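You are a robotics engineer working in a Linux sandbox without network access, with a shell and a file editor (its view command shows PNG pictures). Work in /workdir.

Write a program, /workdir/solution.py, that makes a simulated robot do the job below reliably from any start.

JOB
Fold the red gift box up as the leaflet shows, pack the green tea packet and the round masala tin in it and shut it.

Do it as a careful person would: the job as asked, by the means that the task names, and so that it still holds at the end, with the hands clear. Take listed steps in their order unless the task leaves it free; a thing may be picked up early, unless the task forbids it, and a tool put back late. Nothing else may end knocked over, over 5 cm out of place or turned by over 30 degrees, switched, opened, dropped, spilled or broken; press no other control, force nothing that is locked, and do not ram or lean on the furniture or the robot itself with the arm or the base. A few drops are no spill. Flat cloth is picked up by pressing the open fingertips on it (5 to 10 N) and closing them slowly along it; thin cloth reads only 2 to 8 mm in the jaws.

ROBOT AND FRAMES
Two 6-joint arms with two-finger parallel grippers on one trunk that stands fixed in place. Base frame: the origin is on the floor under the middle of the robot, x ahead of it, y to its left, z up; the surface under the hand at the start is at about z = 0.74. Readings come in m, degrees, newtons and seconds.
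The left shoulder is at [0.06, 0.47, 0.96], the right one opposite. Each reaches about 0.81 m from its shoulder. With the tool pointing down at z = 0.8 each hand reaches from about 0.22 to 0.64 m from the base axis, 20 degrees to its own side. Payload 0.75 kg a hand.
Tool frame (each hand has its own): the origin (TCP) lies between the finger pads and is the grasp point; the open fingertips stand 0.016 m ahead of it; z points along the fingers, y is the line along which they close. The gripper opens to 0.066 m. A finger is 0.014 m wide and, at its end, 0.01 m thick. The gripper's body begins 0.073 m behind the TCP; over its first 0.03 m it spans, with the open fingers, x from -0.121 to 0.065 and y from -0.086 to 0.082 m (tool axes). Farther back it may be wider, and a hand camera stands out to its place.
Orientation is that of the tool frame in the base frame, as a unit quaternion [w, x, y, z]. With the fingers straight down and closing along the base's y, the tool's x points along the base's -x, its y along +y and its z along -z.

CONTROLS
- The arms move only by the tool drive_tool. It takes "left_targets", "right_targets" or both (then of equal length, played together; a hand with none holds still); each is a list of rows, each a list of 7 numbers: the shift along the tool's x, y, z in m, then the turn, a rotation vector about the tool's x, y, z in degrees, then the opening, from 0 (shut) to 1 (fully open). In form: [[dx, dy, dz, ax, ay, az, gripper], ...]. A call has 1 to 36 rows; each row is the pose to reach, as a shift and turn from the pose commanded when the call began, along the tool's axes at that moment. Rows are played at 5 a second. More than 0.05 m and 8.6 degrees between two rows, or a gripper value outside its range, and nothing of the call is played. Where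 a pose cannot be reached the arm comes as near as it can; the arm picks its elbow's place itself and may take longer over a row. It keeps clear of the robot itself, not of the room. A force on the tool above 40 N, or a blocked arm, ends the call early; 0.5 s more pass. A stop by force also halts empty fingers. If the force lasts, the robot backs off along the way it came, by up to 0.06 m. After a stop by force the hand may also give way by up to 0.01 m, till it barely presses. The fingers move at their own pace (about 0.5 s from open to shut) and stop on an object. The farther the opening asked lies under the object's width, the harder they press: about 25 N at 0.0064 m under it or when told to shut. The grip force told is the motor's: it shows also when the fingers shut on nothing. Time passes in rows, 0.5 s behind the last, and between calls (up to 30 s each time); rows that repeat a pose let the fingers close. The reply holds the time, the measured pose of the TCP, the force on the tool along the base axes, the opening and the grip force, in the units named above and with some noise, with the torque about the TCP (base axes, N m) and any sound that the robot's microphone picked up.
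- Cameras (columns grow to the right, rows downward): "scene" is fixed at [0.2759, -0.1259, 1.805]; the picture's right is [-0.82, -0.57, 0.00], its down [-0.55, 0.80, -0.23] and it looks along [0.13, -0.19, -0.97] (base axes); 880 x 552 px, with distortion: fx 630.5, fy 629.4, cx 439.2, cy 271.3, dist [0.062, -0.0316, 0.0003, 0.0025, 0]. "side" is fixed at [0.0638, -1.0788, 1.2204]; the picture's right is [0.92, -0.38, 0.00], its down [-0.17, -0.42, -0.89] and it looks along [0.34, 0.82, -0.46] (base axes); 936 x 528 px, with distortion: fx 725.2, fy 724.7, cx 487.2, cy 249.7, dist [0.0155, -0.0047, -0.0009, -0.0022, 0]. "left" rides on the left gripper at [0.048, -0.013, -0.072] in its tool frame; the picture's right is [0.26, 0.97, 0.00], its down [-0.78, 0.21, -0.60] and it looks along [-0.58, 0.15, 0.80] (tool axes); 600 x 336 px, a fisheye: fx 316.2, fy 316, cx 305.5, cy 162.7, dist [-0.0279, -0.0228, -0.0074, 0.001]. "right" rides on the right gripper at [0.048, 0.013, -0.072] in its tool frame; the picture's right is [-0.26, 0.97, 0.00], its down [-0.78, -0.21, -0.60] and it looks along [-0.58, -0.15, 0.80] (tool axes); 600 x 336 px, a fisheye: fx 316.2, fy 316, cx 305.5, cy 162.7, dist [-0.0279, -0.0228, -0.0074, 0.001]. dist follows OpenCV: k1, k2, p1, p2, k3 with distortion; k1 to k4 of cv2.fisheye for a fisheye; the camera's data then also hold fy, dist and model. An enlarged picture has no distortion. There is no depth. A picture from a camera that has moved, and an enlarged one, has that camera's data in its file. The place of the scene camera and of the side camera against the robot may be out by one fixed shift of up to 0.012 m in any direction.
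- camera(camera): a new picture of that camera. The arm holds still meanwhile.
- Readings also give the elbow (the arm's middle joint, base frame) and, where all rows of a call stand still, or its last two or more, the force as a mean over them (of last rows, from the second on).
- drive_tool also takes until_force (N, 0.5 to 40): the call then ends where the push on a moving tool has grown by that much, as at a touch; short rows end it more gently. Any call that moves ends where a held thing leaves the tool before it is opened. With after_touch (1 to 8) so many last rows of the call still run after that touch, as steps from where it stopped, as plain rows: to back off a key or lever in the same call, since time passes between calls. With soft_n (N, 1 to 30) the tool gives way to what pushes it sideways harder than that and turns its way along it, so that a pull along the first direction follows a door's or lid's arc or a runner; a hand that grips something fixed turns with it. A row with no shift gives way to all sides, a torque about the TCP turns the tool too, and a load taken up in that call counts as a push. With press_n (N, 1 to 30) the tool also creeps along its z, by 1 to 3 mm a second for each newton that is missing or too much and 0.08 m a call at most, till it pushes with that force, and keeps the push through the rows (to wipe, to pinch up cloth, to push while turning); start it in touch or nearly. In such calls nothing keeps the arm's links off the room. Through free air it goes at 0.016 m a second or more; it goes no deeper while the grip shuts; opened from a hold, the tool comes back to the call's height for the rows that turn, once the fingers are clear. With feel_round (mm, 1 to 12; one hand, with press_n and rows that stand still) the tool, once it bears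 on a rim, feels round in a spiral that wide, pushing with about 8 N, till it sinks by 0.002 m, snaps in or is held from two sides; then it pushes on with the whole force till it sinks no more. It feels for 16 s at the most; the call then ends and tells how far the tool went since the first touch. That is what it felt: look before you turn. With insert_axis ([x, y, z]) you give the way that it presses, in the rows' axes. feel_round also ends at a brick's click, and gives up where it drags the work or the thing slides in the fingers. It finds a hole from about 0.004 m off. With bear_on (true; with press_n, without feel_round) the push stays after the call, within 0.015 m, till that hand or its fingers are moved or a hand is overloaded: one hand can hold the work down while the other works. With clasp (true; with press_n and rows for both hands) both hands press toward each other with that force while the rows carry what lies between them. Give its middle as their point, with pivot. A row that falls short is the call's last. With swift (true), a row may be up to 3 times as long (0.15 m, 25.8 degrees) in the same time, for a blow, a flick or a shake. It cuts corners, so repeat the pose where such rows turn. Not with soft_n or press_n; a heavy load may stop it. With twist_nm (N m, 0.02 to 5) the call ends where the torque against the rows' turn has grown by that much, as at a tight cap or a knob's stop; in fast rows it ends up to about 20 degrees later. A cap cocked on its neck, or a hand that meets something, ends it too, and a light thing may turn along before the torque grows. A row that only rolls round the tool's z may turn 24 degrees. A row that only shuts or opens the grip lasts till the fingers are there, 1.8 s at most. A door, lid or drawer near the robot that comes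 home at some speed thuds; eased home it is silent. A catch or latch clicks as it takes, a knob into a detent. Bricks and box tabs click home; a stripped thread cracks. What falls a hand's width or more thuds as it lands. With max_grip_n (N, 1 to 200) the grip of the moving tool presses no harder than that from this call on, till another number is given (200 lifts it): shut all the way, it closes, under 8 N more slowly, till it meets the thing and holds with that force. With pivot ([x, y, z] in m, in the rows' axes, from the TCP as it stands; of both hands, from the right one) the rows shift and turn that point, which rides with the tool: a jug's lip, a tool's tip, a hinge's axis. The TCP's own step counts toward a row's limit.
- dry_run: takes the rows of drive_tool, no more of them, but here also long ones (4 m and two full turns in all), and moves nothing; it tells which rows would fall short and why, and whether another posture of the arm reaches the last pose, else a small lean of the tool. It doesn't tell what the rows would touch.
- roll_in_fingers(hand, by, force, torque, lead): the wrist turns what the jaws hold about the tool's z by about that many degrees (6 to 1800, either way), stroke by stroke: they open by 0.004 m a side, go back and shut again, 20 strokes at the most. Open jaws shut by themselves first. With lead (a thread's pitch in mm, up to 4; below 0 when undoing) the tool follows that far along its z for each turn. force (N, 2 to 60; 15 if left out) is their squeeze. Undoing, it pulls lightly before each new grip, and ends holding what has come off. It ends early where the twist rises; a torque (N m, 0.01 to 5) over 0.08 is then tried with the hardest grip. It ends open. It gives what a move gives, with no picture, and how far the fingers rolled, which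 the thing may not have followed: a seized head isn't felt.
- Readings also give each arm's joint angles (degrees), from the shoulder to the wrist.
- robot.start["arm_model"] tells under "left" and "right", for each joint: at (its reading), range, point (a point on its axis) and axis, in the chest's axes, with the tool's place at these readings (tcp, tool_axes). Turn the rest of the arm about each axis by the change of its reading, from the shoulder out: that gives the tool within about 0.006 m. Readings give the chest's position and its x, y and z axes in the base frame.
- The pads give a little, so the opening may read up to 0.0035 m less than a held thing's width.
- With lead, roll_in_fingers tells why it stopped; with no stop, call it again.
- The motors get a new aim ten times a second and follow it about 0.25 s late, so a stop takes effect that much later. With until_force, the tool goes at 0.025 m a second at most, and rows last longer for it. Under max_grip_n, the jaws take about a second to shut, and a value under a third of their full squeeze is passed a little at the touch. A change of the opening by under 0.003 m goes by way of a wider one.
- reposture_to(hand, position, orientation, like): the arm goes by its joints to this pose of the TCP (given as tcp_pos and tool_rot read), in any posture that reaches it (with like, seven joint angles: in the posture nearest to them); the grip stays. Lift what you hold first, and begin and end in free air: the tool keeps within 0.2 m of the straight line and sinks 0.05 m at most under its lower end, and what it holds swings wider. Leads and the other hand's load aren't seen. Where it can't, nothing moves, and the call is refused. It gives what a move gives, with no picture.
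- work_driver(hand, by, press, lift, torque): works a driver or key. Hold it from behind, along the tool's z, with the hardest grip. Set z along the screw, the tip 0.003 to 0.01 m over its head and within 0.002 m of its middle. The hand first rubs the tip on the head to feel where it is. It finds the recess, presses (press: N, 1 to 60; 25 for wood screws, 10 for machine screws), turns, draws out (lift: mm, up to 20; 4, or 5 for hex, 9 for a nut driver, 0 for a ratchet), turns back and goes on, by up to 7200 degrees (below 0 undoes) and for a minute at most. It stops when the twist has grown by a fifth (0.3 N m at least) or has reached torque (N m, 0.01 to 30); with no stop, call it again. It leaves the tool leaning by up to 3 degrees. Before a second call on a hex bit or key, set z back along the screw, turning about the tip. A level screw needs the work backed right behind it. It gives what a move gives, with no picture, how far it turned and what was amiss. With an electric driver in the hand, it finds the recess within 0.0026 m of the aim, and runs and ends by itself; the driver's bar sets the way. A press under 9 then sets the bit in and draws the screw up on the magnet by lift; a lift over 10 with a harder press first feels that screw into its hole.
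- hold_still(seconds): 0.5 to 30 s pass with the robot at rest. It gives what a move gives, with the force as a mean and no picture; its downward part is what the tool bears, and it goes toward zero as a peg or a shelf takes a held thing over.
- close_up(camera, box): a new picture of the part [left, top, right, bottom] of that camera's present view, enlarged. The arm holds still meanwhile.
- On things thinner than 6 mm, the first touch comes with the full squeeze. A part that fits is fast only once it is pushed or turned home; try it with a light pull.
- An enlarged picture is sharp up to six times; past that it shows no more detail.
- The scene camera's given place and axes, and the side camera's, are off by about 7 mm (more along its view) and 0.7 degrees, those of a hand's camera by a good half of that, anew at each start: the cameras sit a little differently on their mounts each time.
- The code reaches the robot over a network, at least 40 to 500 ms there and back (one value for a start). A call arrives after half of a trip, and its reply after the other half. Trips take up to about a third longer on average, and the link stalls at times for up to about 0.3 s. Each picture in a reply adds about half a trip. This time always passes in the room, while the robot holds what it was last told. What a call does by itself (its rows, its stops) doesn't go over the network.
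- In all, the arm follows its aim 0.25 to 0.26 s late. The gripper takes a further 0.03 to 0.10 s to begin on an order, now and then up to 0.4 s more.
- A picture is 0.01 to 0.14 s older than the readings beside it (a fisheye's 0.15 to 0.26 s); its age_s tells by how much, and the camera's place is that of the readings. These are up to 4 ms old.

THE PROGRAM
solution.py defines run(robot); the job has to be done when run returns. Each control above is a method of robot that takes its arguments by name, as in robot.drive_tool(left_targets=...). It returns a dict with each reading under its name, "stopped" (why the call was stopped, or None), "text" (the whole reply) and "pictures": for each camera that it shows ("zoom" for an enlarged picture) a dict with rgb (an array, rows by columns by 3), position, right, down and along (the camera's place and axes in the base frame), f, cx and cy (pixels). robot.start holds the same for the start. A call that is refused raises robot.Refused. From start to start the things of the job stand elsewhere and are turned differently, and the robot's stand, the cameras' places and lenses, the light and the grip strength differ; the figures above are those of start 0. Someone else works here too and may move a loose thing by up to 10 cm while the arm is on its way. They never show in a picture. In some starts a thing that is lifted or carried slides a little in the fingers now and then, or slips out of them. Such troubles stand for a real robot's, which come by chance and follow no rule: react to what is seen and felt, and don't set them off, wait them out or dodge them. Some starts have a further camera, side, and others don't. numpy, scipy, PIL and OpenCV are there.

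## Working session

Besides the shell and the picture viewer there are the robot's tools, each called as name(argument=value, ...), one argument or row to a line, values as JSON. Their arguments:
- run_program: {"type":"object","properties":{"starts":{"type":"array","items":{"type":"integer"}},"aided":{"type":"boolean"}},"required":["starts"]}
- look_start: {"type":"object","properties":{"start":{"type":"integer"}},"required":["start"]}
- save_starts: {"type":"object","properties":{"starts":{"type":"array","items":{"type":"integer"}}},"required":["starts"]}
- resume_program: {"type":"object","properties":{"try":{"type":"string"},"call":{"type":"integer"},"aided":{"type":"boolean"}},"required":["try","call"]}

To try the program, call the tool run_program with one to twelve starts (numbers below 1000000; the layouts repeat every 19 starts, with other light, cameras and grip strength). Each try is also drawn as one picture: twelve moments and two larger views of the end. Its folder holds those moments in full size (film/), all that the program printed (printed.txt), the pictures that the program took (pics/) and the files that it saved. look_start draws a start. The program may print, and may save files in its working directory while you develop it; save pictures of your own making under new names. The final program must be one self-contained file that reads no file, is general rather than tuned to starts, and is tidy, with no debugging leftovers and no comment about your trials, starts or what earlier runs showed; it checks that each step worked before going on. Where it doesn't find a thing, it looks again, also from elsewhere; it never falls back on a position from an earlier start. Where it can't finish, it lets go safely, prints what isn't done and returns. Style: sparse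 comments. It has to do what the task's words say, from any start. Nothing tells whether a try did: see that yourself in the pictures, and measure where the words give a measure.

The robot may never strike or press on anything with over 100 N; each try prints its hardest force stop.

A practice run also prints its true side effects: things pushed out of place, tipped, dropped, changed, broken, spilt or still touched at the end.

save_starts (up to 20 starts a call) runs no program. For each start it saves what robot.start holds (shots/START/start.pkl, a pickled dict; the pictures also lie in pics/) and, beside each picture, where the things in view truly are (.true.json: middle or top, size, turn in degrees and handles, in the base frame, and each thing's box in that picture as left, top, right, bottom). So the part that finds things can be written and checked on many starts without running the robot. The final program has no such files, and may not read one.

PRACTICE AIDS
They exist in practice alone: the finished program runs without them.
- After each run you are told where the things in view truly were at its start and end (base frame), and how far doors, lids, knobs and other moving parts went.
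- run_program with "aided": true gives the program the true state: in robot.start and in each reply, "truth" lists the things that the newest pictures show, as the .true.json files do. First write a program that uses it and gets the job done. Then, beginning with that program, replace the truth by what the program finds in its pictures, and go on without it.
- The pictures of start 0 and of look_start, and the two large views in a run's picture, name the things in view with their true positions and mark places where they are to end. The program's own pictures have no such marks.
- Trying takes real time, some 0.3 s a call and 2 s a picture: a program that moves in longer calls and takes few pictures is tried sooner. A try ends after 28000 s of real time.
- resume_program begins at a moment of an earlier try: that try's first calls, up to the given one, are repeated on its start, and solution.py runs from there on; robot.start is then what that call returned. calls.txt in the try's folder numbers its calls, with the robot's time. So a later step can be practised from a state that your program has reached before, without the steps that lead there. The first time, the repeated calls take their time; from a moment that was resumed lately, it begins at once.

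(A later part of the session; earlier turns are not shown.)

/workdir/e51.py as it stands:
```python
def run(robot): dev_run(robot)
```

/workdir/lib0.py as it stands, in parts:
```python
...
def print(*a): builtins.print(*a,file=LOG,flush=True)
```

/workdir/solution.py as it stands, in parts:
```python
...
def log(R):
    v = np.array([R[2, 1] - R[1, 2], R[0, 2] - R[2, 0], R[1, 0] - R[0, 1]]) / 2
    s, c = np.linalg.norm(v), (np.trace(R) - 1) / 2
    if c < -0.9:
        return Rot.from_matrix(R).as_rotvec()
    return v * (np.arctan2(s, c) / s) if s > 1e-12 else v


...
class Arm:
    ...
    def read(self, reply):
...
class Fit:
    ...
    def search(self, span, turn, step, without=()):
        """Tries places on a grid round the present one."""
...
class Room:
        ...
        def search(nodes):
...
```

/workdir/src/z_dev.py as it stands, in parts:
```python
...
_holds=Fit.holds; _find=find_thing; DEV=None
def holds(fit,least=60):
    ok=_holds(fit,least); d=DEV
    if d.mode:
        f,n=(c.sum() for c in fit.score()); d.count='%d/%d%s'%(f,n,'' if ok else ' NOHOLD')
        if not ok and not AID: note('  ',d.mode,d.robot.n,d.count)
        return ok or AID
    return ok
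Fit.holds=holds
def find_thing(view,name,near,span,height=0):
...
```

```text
truly, at the start (base frame, m): red gift box middle [0.348, -0.203, 0.747], turned -70.0 degrees; green tea packet middle [0.442, 0.135, 0.754], turned 155.0 degrees; red gift box inside top [0.352, -0.201, 0.748], turned -70.0 degrees; round masala tin middle [0.287, 0.202, 0.754], turned -25.0 degrees; red gift box back wall middle [0.428, -0.174, 0.747], turned to -0.0 degrees (shut 90.0, open 0.0); grey work board middle [0.406, -0.134, 0.743], turned -90.0 degrees; red gift box front wall middle [0.268, -0.231, 0.747], turned to 0.0 degrees (shut 90.0, open 0.0); red gift box left outer wall middle [0.309, -0.094, 0.747], turned to 0.0 degrees (shut 90.0, open 0.0); red gift box right outer wall middle [0.387, -0.311, 0.747], turned to 0.0 degrees (shut 90.0, open 0.0); red gift box left back ear middle [0.39, -0.073, 0.747], turned to 0.0 degrees (shut 90.0, open 0.0); red gift box right back ear middle [0.463, -0.276, 0.747], turned to 0.0 degrees (shut 90.0, open 0.0); red gift box left wall top middle [0.298, -0.065, 0.747], turned to -0.0 degrees (shut 90.0, open 0.0); red gift box lid middle [0.507, -0.146, 0.747], turned to -0.0 degrees (shut 90.0, open 0.0); red gift box left front ear middle [0.233, -0.129, 0.747], turned to -0.0 degrees (shut 90.0, open 0.0); red gift box right wall top middle [0.397, -0.34, 0.747], turned to -0.0 degrees (shut 90.0, open 0.0); red gift box right front ear middle [0.306, -0.333, 0.747], turned to -0.0 degrees (shut 90.0, open 0.0)
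truly, at the end (base frame, m): red gift box middle [0.336, -0.152, 0.747], turned -104.0 degrees; green tea packet middle [0.444, 0.137, 0.754], turned 155.0 degrees; red gift box inside top [0.34, -0.153, 0.748], turned -104.0 degrees; round masala tin middle [0.289, 0.204, 0.754], turned -25.0 degrees; red gift box right lid wing middle [0.377, -0.265, 0.861], turned to 1.3 degrees (shut 90.0, open 0.0); red gift box right back ear middle [0.366, -0.272, 0.774], turned to 0.2 degrees (shut 90.0, open 0.0); red gift box tuck flap middle [0.41, -0.171, 0.94], turned to 0.0 degrees (shut 90.0, open 0.0); red gift box right inner wall middle [0.292, -0.324, 0.748], turned to -0.0 degrees (shut 90.0, open 0.0); red gift box right wall top middle [0.3, -0.294, 0.748], turned to 1.0 degrees (shut 90.0, open 0.0); red gift box lid middle [0.402, -0.169, 0.859], turned to 0.5 degrees (shut 90.0, open 0.0); red gift box right front ear middle [0.251, -0.242, 0.774], turned to -1.7 degrees (shut 90.0, open 0.0); red gift box right outer wall middle [0.308, -0.264, 0.747], turned to 0.6 degrees (shut 90.0, open 0.0); red gift box back wall middle [0.393, -0.167, 0.776], turned to 83.7 degrees (shut 90.0, open 0.0); red gift box front wall middle [0.278, -0.138, 0.775], turned to 83.0 degrees (shut 90.0, open 0.0); red gift box left lid wing middle [0.427, -0.073, 0.861], turned to 0.3 degrees (shut 90.0, open 0.0); grey work board middle [0.408, -0.131, 0.743], turned -90.0 degrees
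truly, parts that move: red gift box back wall turns from 90 (shut) to 0 (open) degrees: -0 at the start, -0.3 to 145.5 on the way, 83.7 at the end; red gift box front wall turns from 90 (shut) to 0 (open) degrees: 0 at the start, -0.9 to 145.1 on the way, 83 at the end; red gift box left outer wall turns from 90 (shut) to 0 (open) degrees: 0 at the start, -1.8 to 0.1 on the way, -0 at the end; red gift box right outer wall turns from 90 (shut) to 0 (open) degrees: 0 at the start, 0 to 1.7 on the way, 0.6 at the end; red gift box left back ear turns from 90 (shut) to 0 (open) degrees: 0 at the start, -11.5 to 0.4 on the way, -11.5 at the end; red gift box right back ear turns from 90 (shut) to 0 (open) degrees: 0 at the start, -26.4 to 65.4 on the way, 0.2 at the end; red gift box left wall top turns from 90 (shut) to 0 (open) degrees: -0 at the start, -0 to 0.2 on the way, 0.2 at the end; red gift box lid turns from 90 (shut) to 0 (open) degrees: -0 at the start, -0 to 0.5 on the way, 0.5 at the end

start 32: the program ran to its end; ended at 528 s after 298 calls; force stops 0; side effects: none; picture: runs/081_start32/film.png
truly, at the start (base frame, m): red gift box middle [0.417, -0.319, 0.747], turned 160.0 degrees; green tea packet middle [0.522, -0.112, 0.754], turned 139.0 degrees; red gift box inside top [0.416, -0.323, 0.748], turned 160.0 degrees; round masala tin middle [0.407, -0.056, 0.754], turned 90.0 degrees; red gift box right front ear middle [0.345, -0.203, 0.747], turned to -0.0 degrees (shut 90.0, open 0.0); red gift box right inner wall middle [0.251, -0.258, 0.747], turned to -0.0 degrees (shut 90.0, open 0.0); red gift box right wall top middle [0.28, -0.268, 0.747], turned to -0.0 degrees (shut 90.0, open 0.0); red gift box right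 outer wall middle [0.309, -0.279, 0.747], turned to 0.0 degrees (shut 90.0, open 0.0); red gift box right lid wing middle [0.265, -0.445, 0.747], turned to 0.0 degrees (shut 90.0, open 0.0); red gift box right back ear middle [0.287, -0.36, 0.747], turned to 0.0 degrees (shut 90.0, open 0.0); grey work board middle [0.284, -0.427, 0.743], turned -135.0 degrees; red gift box front wall middle [0.447, -0.24, 0.747], turned to 0.0 degrees (shut 90.0, open 0.0); red gift box back wall middle [0.387, -0.399, 0.747], turned to -0.0 degrees (shut 90.0, open 0.0); red gift box lid middle [0.358, -0.478, 0.747], turned to -0.0 degrees (shut 90.0, open 0.0); red gift box tuck flap middle [0.33, -0.553, 0.747], turned to -0.0 degrees (shut 90.0, open 0.0); red gift box left lid wing middle [0.451, -0.514, 0.747], turned to 0.0 degrees (shut 90.0, open 0.0)
truly, at the end (base frame, m): red gift box middle [0.355, -0.195, 0.747], turned -93.0 degrees; green tea packet middle [0.111, -0.783, 0.754], turned 179.0 degrees; red gift box inside top [0.359, -0.195, 0.748], turned -93.0 degrees; round masala tin middle [0.259, -0.635, 0.754], turned -30.0 degrees; red gift box right lid wing middle [0.418, -0.297, 0.861], turned to 0.7 degrees (shut 90.0, open 0.0); red gift box right back ear middle [0.408, -0.305, 0.774], turned to 2.9 degrees (shut 90.0, open 0.0); red gift box tuck flap middle [0.432, -0.198, 0.939], turned to 0.0 degrees (shut 90.0, open 0.0); red gift box right inner wall middle [0.346, -0.371, 0.748], turned to 0.0 degrees (shut 90.0, open 0.0); red gift box right wall top middle [0.348, -0.341, 0.748], turned to 0.2 degrees (shut 90.0, open 0.0); red gift box right front ear middle [0.291, -0.299, 0.774], turned to -0.2 degrees (shut 90.0, open 0.0); red gift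 box lid middle [0.424, -0.198, 0.859], turned to 0.4 degrees (shut 90.0, open 0.0); red gift box right outer wall middle [0.349, -0.309, 0.747], turned to 0.5 degrees (shut 90.0, open 0.0); grey work board middle [0.285, -0.427, 0.743], turned -135.0 degrees; red gift box back wall middle [0.415, -0.198, 0.776], turned to 83.5 degrees (shut 90.0, open 0.0); red gift box front wall middle [0.296, -0.191, 0.775], turned to 83.4 degrees (shut 90.0, open 0.0); red gift box left lid wing middle [0.429, -0.099, 0.861], turned to 0.3 degrees (shut 90.0, open 0.0)
truly, parts that move: red gift box right front ear turns from 90 (shut) to 0 (open) degrees: -0 at the start, -26 to 76.6 on the way, -0.2 at the end; red gift box right inner wall turns from 90 (shut) to 0 (open) degrees: -0 at the start, -0 to -0 on the way, 0 at the end; red gift box right wall top turns from 90 (shut) to 0 (open) degrees: -0 at the start, -0 to 0.2 on the way, 0.2 at the end; red gift box right outer wall turns from 90 (shut) to 0 (open) degrees: 0 at the start, 0 to 0.7 on the way, 0.5 at the end; red gift box right lid wing turns from 90 (shut) to 0 (open) degrees: 0 at the start, 0 to 0.7 on the way, 0.7 at the end; red gift box right back ear turns from 90 (shut) to 0 (open) degrees: 0 at the start, -26.3 to 62.1 on the way, 2.9 at the end; red gift box front wall turns from 90 (shut) to 0 (open) degrees: 0 at the start, -0.8 to 145.5 on the way, 83.4 at the end; red gift box back wall turns from 90 (shut) to 0 (open) degrees: -0 at the start, -0.2 to 145.6 on the way, 83.5 at the end

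start 34: the program ran to its end; ended at 474 s after 271 calls; force stops 0; side effects: none; picture: runs/081_start34/film.png
truly, at the start (base frame, m): red gift box middle [0.458, -0.163, 0.747], turned 153.0 degrees; green tea packet middle [0.392, 0.211, 0.754], turned 59.0 degrees; red gift box inside top [0.456, -0.166, 0.748], turned 153.0 degrees; round masala tin middle [0.31, 0.088, 0.754], turned 177.0 degrees; red gift box right back ear middle [0.323, -0.187, 0.747], turned to 0.0 degrees (shut 90.0, open 0.0); red gift box right wall top middle [0.328, -0.096, 0.747], turned to -0.0 degrees (shut 90.0, open 0.0); red gift box right outer wall middle [0.355, -0.11, 0.747], turned to 0.0 degrees (shut 90.0, open 0.0); red gift box right inner wall middle [0.3, -0.081, 0.747], turned to -0.0 degrees (shut 90.0, open 0.0); red gift box right lid wing middle [0.291, -0.269, 0.747], turned to 0.0 degrees (shut 90.0, open 0.0); red gift box right front ear middle [0.4, -0.039, 0.747], turned to -0.0 degrees (shut 90.0, open 0.0); red gift box back wall middle [0.418, -0.238, 0.747], turned to -0.0 degrees (shut 90.0, open 0.0); grey work board middle [0.453, -0.165, 0.743], turned -89.0 degrees; red gift box lid middle [0.38, -0.313, 0.747], turned to -0.0 degrees (shut 90.0, open 0.0); red gift box front wall middle [0.496, -0.088, 0.747], turned to 0.0 degrees (shut 90.0, open 0.0); red gift box tuck flap middle [0.343, -0.384, 0.747], turned to -0.0 degrees (shut 90.0, open 0.0); red gift box left back ear middle [0.515, -0.287, 0.747], turned to 0.0 degrees (shut 90.0, open 0.0)
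truly, at the end (base frame, m): red gift box middle [0.337, -0.176, 0.747], turned -99.0 degrees; green tea packet middle [0.392, 0.211, 0.754], turned 59.0 degrees; red gift box inside top [0.341, -0.177, 0.748], turned -99.0 degrees; round masala tin middle [0.31, 0.088, 0.754], turned 177.0 degrees; red gift box right lid wing middle [0.388, -0.285, 0.861], turned to 0.6 degrees (shut 90.0, open 0.0); red gift box right back ear middle [0.376, -0.292, 0.774], turned to 3.3 degrees (shut 90.0, open 0.0); red gift box tuck flap middle [0.412, -0.188, 0.94], turned to 0.0 degrees (shut 90.0, open 0.0); red gift box right inner wall middle [0.308, -0.351, 0.749], turned to 0.4 degrees (shut 90.0, open 0.0); red gift box right wall top middle [0.313, -0.32, 0.748], turned to 1.2 degrees (shut 90.0, open 0.0); red gift box right front ear middle [0.261, -0.273, 0.774], turned to -1.1 degrees (shut 90.0, open 0.0); red gift box right outer wall middle [0.318, -0.289, 0.747], turned to 0.6 degrees (shut 90.0, open 0.0); red gift box lid middle [0.404, -0.187, 0.859], turned to 0.9 degrees (shut 90.0, open 0.0); red gift box back wall middle [0.395, -0.186, 0.776], turned to 83.4 degrees (shut 90.0, open 0.0); red gift box front wall middle [0.279, -0.166, 0.776], turned to 84.8 degrees (shut 90.0, open 0.0); red gift box left lid wing middle [0.42, -0.089, 0.861], turned to 0.2 degrees (shut 90.0, open 0.0); grey work board middle [0.453, -0.165, 0.743], turned -89.0 degrees
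truly, parts that move: red gift box right back ear turns from 90 (shut) to 0 (open) degrees: 0 at the start, -25.9 to 64.1 on the way, 3.3 at the end; red gift box right wall top turns from 90 (shut) to 0 (open) degrees: -0 at the start, -0 to 1.2 on the way, 1.2 at the end; red gift box right outer wall turns from 90 (shut) to 0 (open) degrees: 0 at the start, 0 to 0.6 on the way, 0.6 at the end; red gift box right inner wall turns from 90 (shut) to 0 (open) degrees: -0 at the start, -0 to 0.4 on the way, 0.4 at the end; red gift box right lid wing turns from 90 (shut) to 0 (open) degrees: 0 at the start, 0 to 0.6 on the way, 0.6 at the end; red gift box right front ear turns from 90 (shut) to 0 (open) degrees: -0 at the start, -27 to 64.1 on the way, -1.1 at the end; red gift box back wall turns from 90 (shut) to 0 (open) degrees: -0 at the start, -0.2 to 145.4 on the way, 83.4 at the end; red gift box lid turns from 90 (shut) to 0 (open) degrees: -0 at the start, -0 to 0.9 on the way, 0.9 at the end

start 36: the program ran to its end; ended at 438 s after 251 calls; force stops 0; side effects: none; picture: runs/081_start36/film.png
truly, at the start (base frame, m): red gift box middle [0.391, -0.117, 0.747], turned -96.0 degrees; green tea packet middle [0.513, 0.208, 0.754], turned 26.0 degrees; red gift box inside top [0.395, -0.117, 0.748], turned -96.0 degrees; round masala tin middle [0.313, 0.237, 0.754], turned -161.0 degrees; red gift box front wall middle [0.307, -0.107, 0.747], turned to 0.0 degrees (shut 90.0, open 0.0); red gift box left front ear middle [0.32, 0.0, 0.747], turned to -0.0 degrees (shut 90.0, open 0.0); red gift box right front ear middle [0.296, -0.215, 0.747], turned to -0.0 degrees (shut 90.0, open 0.0); red gift box left outer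 wall middle [0.404, -0.003, 0.747], turned to 0.0 degrees (shut 90.0, open 0.0); red gift box right outer wall middle [0.378, -0.231, 0.747], turned to 0.0 degrees (shut 90.0, open 0.0); red gift box back wall middle [0.476, -0.126, 0.747], turned to -0.0 degrees (shut 90.0, open 0.0); grey work board middle [0.457, -0.032, 0.743], turned -90.0 degrees; red gift box left wall top middle [0.408, 0.029, 0.747], turned to -0.0 degrees (shut 90.0, open 0.0); red gift box right wall top middle [0.375, -0.262, 0.747], turned to -0.0 degrees (shut 90.0, open 0.0); red gift box left inner wall middle [0.411, 0.059, 0.747], turned to -0.0 degrees (shut 90.0, open 0.0); red gift box left back ear middle [0.486, -0.019, 0.747], turned to 0.0 degrees (shut 90.0, open 0.0); red gift box right back ear middle [0.462, -0.234, 0.747], turned to 0.0 degrees (shut 90.0, open 0.0)
truly, at the end (base frame, m): red gift box middle [0.333, -0.158, 0.747], turned -102.0 degrees; green tea packet middle [0.513, 0.208, 0.754], turned 26.0 degrees; red gift box inside top [0.337, -0.159, 0.748], turned -102.0 degrees; round masala tin middle [0.313, 0.237, 0.754], turned -161.0 degrees; red gift box right lid wing middle [0.379, -0.269, 0.861], turned to 1.3 degrees (shut 90.0, open 0.0); red gift box right back ear middle [0.368, -0.275, 0.774], turned to 2.1 degrees (shut 90.0, open 0.0); red gift box tuck flap middle [0.408, -0.174, 0.939], turned to 0.0 degrees (shut 90.0, open 0.0); red gift box right inner wall middle [0.297, -0.331, 0.748], turned to -0.0 degrees (shut 90.0, open 0.0); red gift box lid middle [0.399, -0.172, 0.859], turned to 0.3 degrees (shut 90.0, open 0.0); red gift box right wall top middle [0.303, -0.301, 0.748], turned to 0.5 degrees (shut 90.0, open 0.0); red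 gift box right outer wall middle [0.309, -0.271, 0.747], turned to 0.6 degrees (shut 90.0, open 0.0); red gift box right front ear middle [0.253, -0.252, 0.774], turned to -1.0 degrees (shut 90.0, open 0.0); red gift box back wall middle [0.391, -0.17, 0.776], turned to 83.6 degrees (shut 90.0, open 0.0); red gift box front wall middle [0.275, -0.146, 0.775], turned to 83.9 degrees (shut 90.0, open 0.0); red gift box left lid wing middle [0.42, -0.075, 0.861], turned to 0.3 degrees (shut 90.0, open 0.0); red gift box left back ear middle [0.413, -0.064, 0.774], turned to -1.2 degrees (shut 90.0, open 0.0)
truly, parts that move: red gift box front wall turns from 90 (shut) to 0 (open) degrees: 0 at the start, -0.8 to 145.4 on the way, 83.9 at the end; red gift box left front ear turns from 90 (shut) to 0 (open) degrees: -0 at the start, -10.1 to 0.1 on the way, -1.2 at the end; red gift box right front ear turns from 90 (shut) to 0 (open) degrees: -0 at the start, -26 to 69.7 on the way, -1 at the end; red gift box left outer wall turns from 90 (shut) to 0 (open) degrees: 0 at the start, -0.2 to 0.1 on the way, -0 at the end; red gift box right outer wall turns from 90 (shut) to 0 (open) degrees: 0 at the start, 0 to 0.8 on the way, 0.6 at the end; red gift box back wall turns from 90 (shut) to 0 (open) degrees: -0 at the start, -0.2 to 145.6 on the way, 83.6 at the end; red gift box left wall top turns from 90 (shut) to 0 (open) degrees: -0 at the start, -0 to 0.1 on the way, 0.1 at the end; red gift box right wall top turns from 90 (shut) to 0 (open) degrees: -0 at the start, -0 to 0.5 on the way, 0.5 at the end
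```

```bash
cd /workdir; tail -12 runs/081_start20/log.txt | cut -c1-200
```

```text
    ~~~~~~~~~~~~^^^^^^
  File "solution.py", line 1798, in to_side
    team = [("right", [paths[0]]), ("left", holds(-s, self.angles))]
                                            ~~~~~^^^^^^^^^^^^^^^^^
  File "solution.py", line 2183, in holds
    ok=_holds(fit,least); d=DEV
  File "solution.py", line 569, in holds
    found, seen = (count.sum() for count in self.score())
                                            ^^^^^^^^^^
AttributeError: 'int' object has no attribute 'score'

END 250 t426 f84 b84 be+3
```

```bash
cd /workdir; sed -i 's/^def holds(fit,least=60):/def dev_holds(fit,least=60):/; s/^Fit.holds=holds/Fit.holds=dev_holds/' src/z_dev.py; cat mk.sh; cat >> mk.sh <<'EOF'
grep -E "^(def|class) " solution.py | sed -E 's/^(def|class) ([A-Za-z_0-9]+).*/\2/' | sort | uniq -d | grep -v "^find_thing$" | sed 's/^/DUPLICATE /'
python3 -m pyflakes solution.py 2>/dev/null | head -5
EOF
sh mk.sh e51.py; cat > sm.py <<'EOF'
import sys,re,glob
for d in sorted(glob.glob('runs/'+sys.argv[1]+'*')):
    L=open(d+'/log.txt').read().split('\n'); out=[]; lo=int(sys.argv[2]) if len(sys.argv)>2 else 0; k=0
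    for l in L:
        w=l.split()
        if not w: continue
        if w[0]=='STEP':
            if int(w[1])!=k and int(w[1])>=lo: out.append('[%s]'%w[1])
            k=int(w[1])
        elif k<lo: continue
        elif w[0]=='slide': out.append('S')
        elif w[0]=='slid':
            v=[float(x) for x in re.findall(r'-?\d+\.?\d*',l)]
            if max(map(abs,v))>5: out.append('off%.0f,%.0f,%.0f'%tuple(v))
        elif w[0] in('look','glance'):
            if ' e ' not in l:
                if 'NOHOLD' in l: out.append('NOHOLD'+w[1])
                elif w[0]=='look': out.append('L')
                continue
            m=l.split('|')[0].split(' e ')[1].split(); e=[float(x) for x in m[:3]]
            big=[x for x in m[3:] if x!='FIXED' and abs(int(re.search(r'[+-]\d+$',x).group()))>7 and x[0] not in 'ri']
            if 'FIXED' in l or 'NOHOLD' in l: out.append('%s%s!(%s%s%s)'%(w[0][0].upper(),w[1],'NOHOLD ' if 'NOHOLD' in l else '','e%.0f,%.0f,%.0f '%tuple(e) if max(abs(e[0]),abs(e[1]),abs(e[2])*2)>2.4 else '',' '.join(big) or ' '.join(x for x in m[3:] if x!='FIXED')))
            elif w[0]=='look': out.append('L')
        elif w[0] in('STOP','REFUSED'): out.append(w[0]+w[1])
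        elif w[0]=='TROUBLE': out.append('<%s %s>'%(w[1],' '.join(l.split('[')[0].split()[2:])[:45]))
        elif w[0]=='TEXT': out.append('"%s"'%' '.join(w[1:])[:30])
        elif w[0]=='calib': out.append('cal'+w[2])
        elif w[0]=='thing' and 'score' in w and float(w[w.index('score')+1])<0.46: out.append('t%s:%s'%(w[1],w[w.index('score')+1]))
        elif w[0] in('END','HALT') or 'Error' in w[0]: out.append(l[:150])
    print(d[9:],' '.join(out))
EOF
python3 sm.py 081 | sed 's/AttributeError.*END/END/'
```

```text
cat src/[a-y]_*.py src/z_dev.py $1 > solution.py
start19 cal16 [1] t66:0.35 t69:0.44 t91:0.43 t91:0.18 t107:0.17 t107:0.14 [2] cal28 [3] L [4] L [5] t192:0.41 S L L L [6] END 249 t523 f84 b84 be--11
start20 cal16 [1] t68:0.44 [2] cal28 [3] L136!(fe++22) L [4] S L off-6,5,-0 L [5] S L L L [6] END 250 t426 f84 b84 be+3
start21 cal16 [1] [2] cal28 [3] L137!(be++23) L [4] S L L198!(fe++25) L L [5] S L L [6] END 273 t474 f84 b83 fe+2 be+2 be--11
start23 cal16 [1] [2] cal28 [3] S L off10,7,-4 L [4] S L off-3,7,0 STOP190 <191 a hand was stopped> L198!(fe+-24) L [5] S L L [6] END 246 t447 f83 b84 fe+2 be+3
start24 REFUSED59 <59 it found no way there; nothing moved> cal32 [1] [2] cal44 [3] L192!(be++23) L [4] S L L255!(fe++24) L L [5] S L L [6] END 332 t625 f84 b84 be+3
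start25 cal16 [1] [2] cal28 [3] L134!(fe-+24) L [4] S L off4,6,1 L [5] S L L L [6] END 250 t483 f85 b84 be+3 fe-3
start26 cal16 [1] [2] cal28 [3] S L off11,10,-3 L147!(be++24) L [4] S L off-1,5,0 L212!(fe++28) L235!(fe++24) L L [5] S L L [6] END 312 t590 f84 b84 be+2 be--11
start29 cal16 [1] [2] cal28 [3] L168!(be-+27) L190!(be-+25) "207 right hand out of reach, a" <207 a hand fell short of its aim> L215!(be--14) S L off6,-10,5 L258!(be--28) [4] S L L302!(fe-+25) L L [5] S G356!(NOHOLD ) L STOP378 <379 a hand was stopped> L386!(NOHOLD e16,-0,0 b+14 l+21) S L L427!(l-8 be--23) G433!(NOHOLD f+4 b-4) STOP440 REFUSED441 <441 row 1 steps farther than a row can; nothing m> "442 right hand out of reach, a" L447!(l+31 be++18 w--13) G451!(w++11) STOP454 <455 a hand was stopped> L STOP469 <470 a hand was stopped> HALT END 470 t806 f82 b37 l-50 be+-18 w+-11 be--4 w-13
start30 cal16 [1] [2] cal28 [3] STOP131 <132 a hand was stopped> L140!(fe+-24) [4] S L off-14,16,-1 L [5] S L L L [6] END 229 t414 f83 b84 fe+-2 be--12
start32 cal16 [1] t66:0.21 t90:0.35 t92:0.35 t117:0.37 t119:0.36 [2] cal28 [3] L183!(fe++14) L204!(fe+-12) [4] t205:0.44 S L off-1,6,-0 L [5] t242:0.45 t242:0.44 S L L L [6] END 298 t527 f83 b84 be+3 be--11
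start34 cal16 [1] [2] cal28 [3] L133!(be++26) L [4] S L off-2,7,-0 L196!(fe++27) L L [5] S L L [6] END 271 t474 f85 b83 be+3 be--11
start36 cal16 [1] [2] cal28 [3] L133!(fe++21) L [4] S L off-4,6,-1 L [5] S L L L [6] END 251 t438 f84 b84 be+2
```

```bash
cd /workdir; ls; wc -l src/*; cat mk.sh; cat e51.py
```

```text
a.txt
an1.py
an2.py
an3.py
an4.py
b.txt
calib
e1.py
e10.py
e11.py
e12.py
e13.py
e14.py
e15.py
e16.py
e17.py
e18.py
e19.py
e2.py
e20.py
e21.py
e22.py
e23.py
e24.py
e25.py
e26.py
e27.py
e28.py
e29.py
e3.py
e30.py
e31.py
e32.py
e33.py
e34.py
e35.py
e36.py
e37.py
e38.py
e39.py
e4.py
e40.py
e41.py
e42.py
e43.py
e44.py
e5.py
e50.py
e51.py
e52.py
e53.py
e54.py
e55.py
e6.py
e60.py
e61.py
e62.py
e63.py
e64.py
e65.py
e7.py
e8.py
e9.py
ed.py
fits.pkl
kin.py
lg.sh
lib0.py
lk.py
loc.py
log.txt
mk.sh
mkcal.py
mock.py
mockA.txt
mockB.txt
montage.py
p1.py
p10.py
p11.py
p12.py
p2.py
p3.py
p4.py
p5.py
p6.py
p7.py
p8.py
p9.py
pics
rect.py
reg.py
runs
shots
sm.py
solution.py
src
src_bak_1815
src_bak_1935
src_bak_2000
src_old_dev.py
start0
t1.py
t10.py
t10b.py
t11.py
t12.py
t13.py
t14.py
t15.py
t16.py
t17.py
t18.py
t19.py
t2.py
t20.py
t21.py
t21b.py
t21c.py
t22.py
t23.py
t24.py
t25.py
t26.py
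t27.py
t28.py
t3.py
t4.py
t5.py
t6.py
t7.py
t8.py
t9.py
tal.sh
v
vis.py
   276 src/a_motion.py
   136 src/b_shapes.py
   278 src/c_vision.py
   331 src/d_paths.py
   234 src/e_room.py
    91 src/f_eyes.py
   338 src/g_worker.py
   460 src/h_job.py
   147 src/z_dev.py
  2291 total
cat src/[a-y]_*.py src/z_dev.py $1 > solution.py
grep -E "^(def|class) " solution.py | sed -E 's/^(def|class) ([A-Za-z_0-9]+).*/\2/' | sort | uniq -d | grep -v "^find_thing$" | sed 's/^/DUPLICATE /'
python3 -m pyflakes solution.py 2>/dev/null | head -5
def run(robot): dev_run(robot)
```

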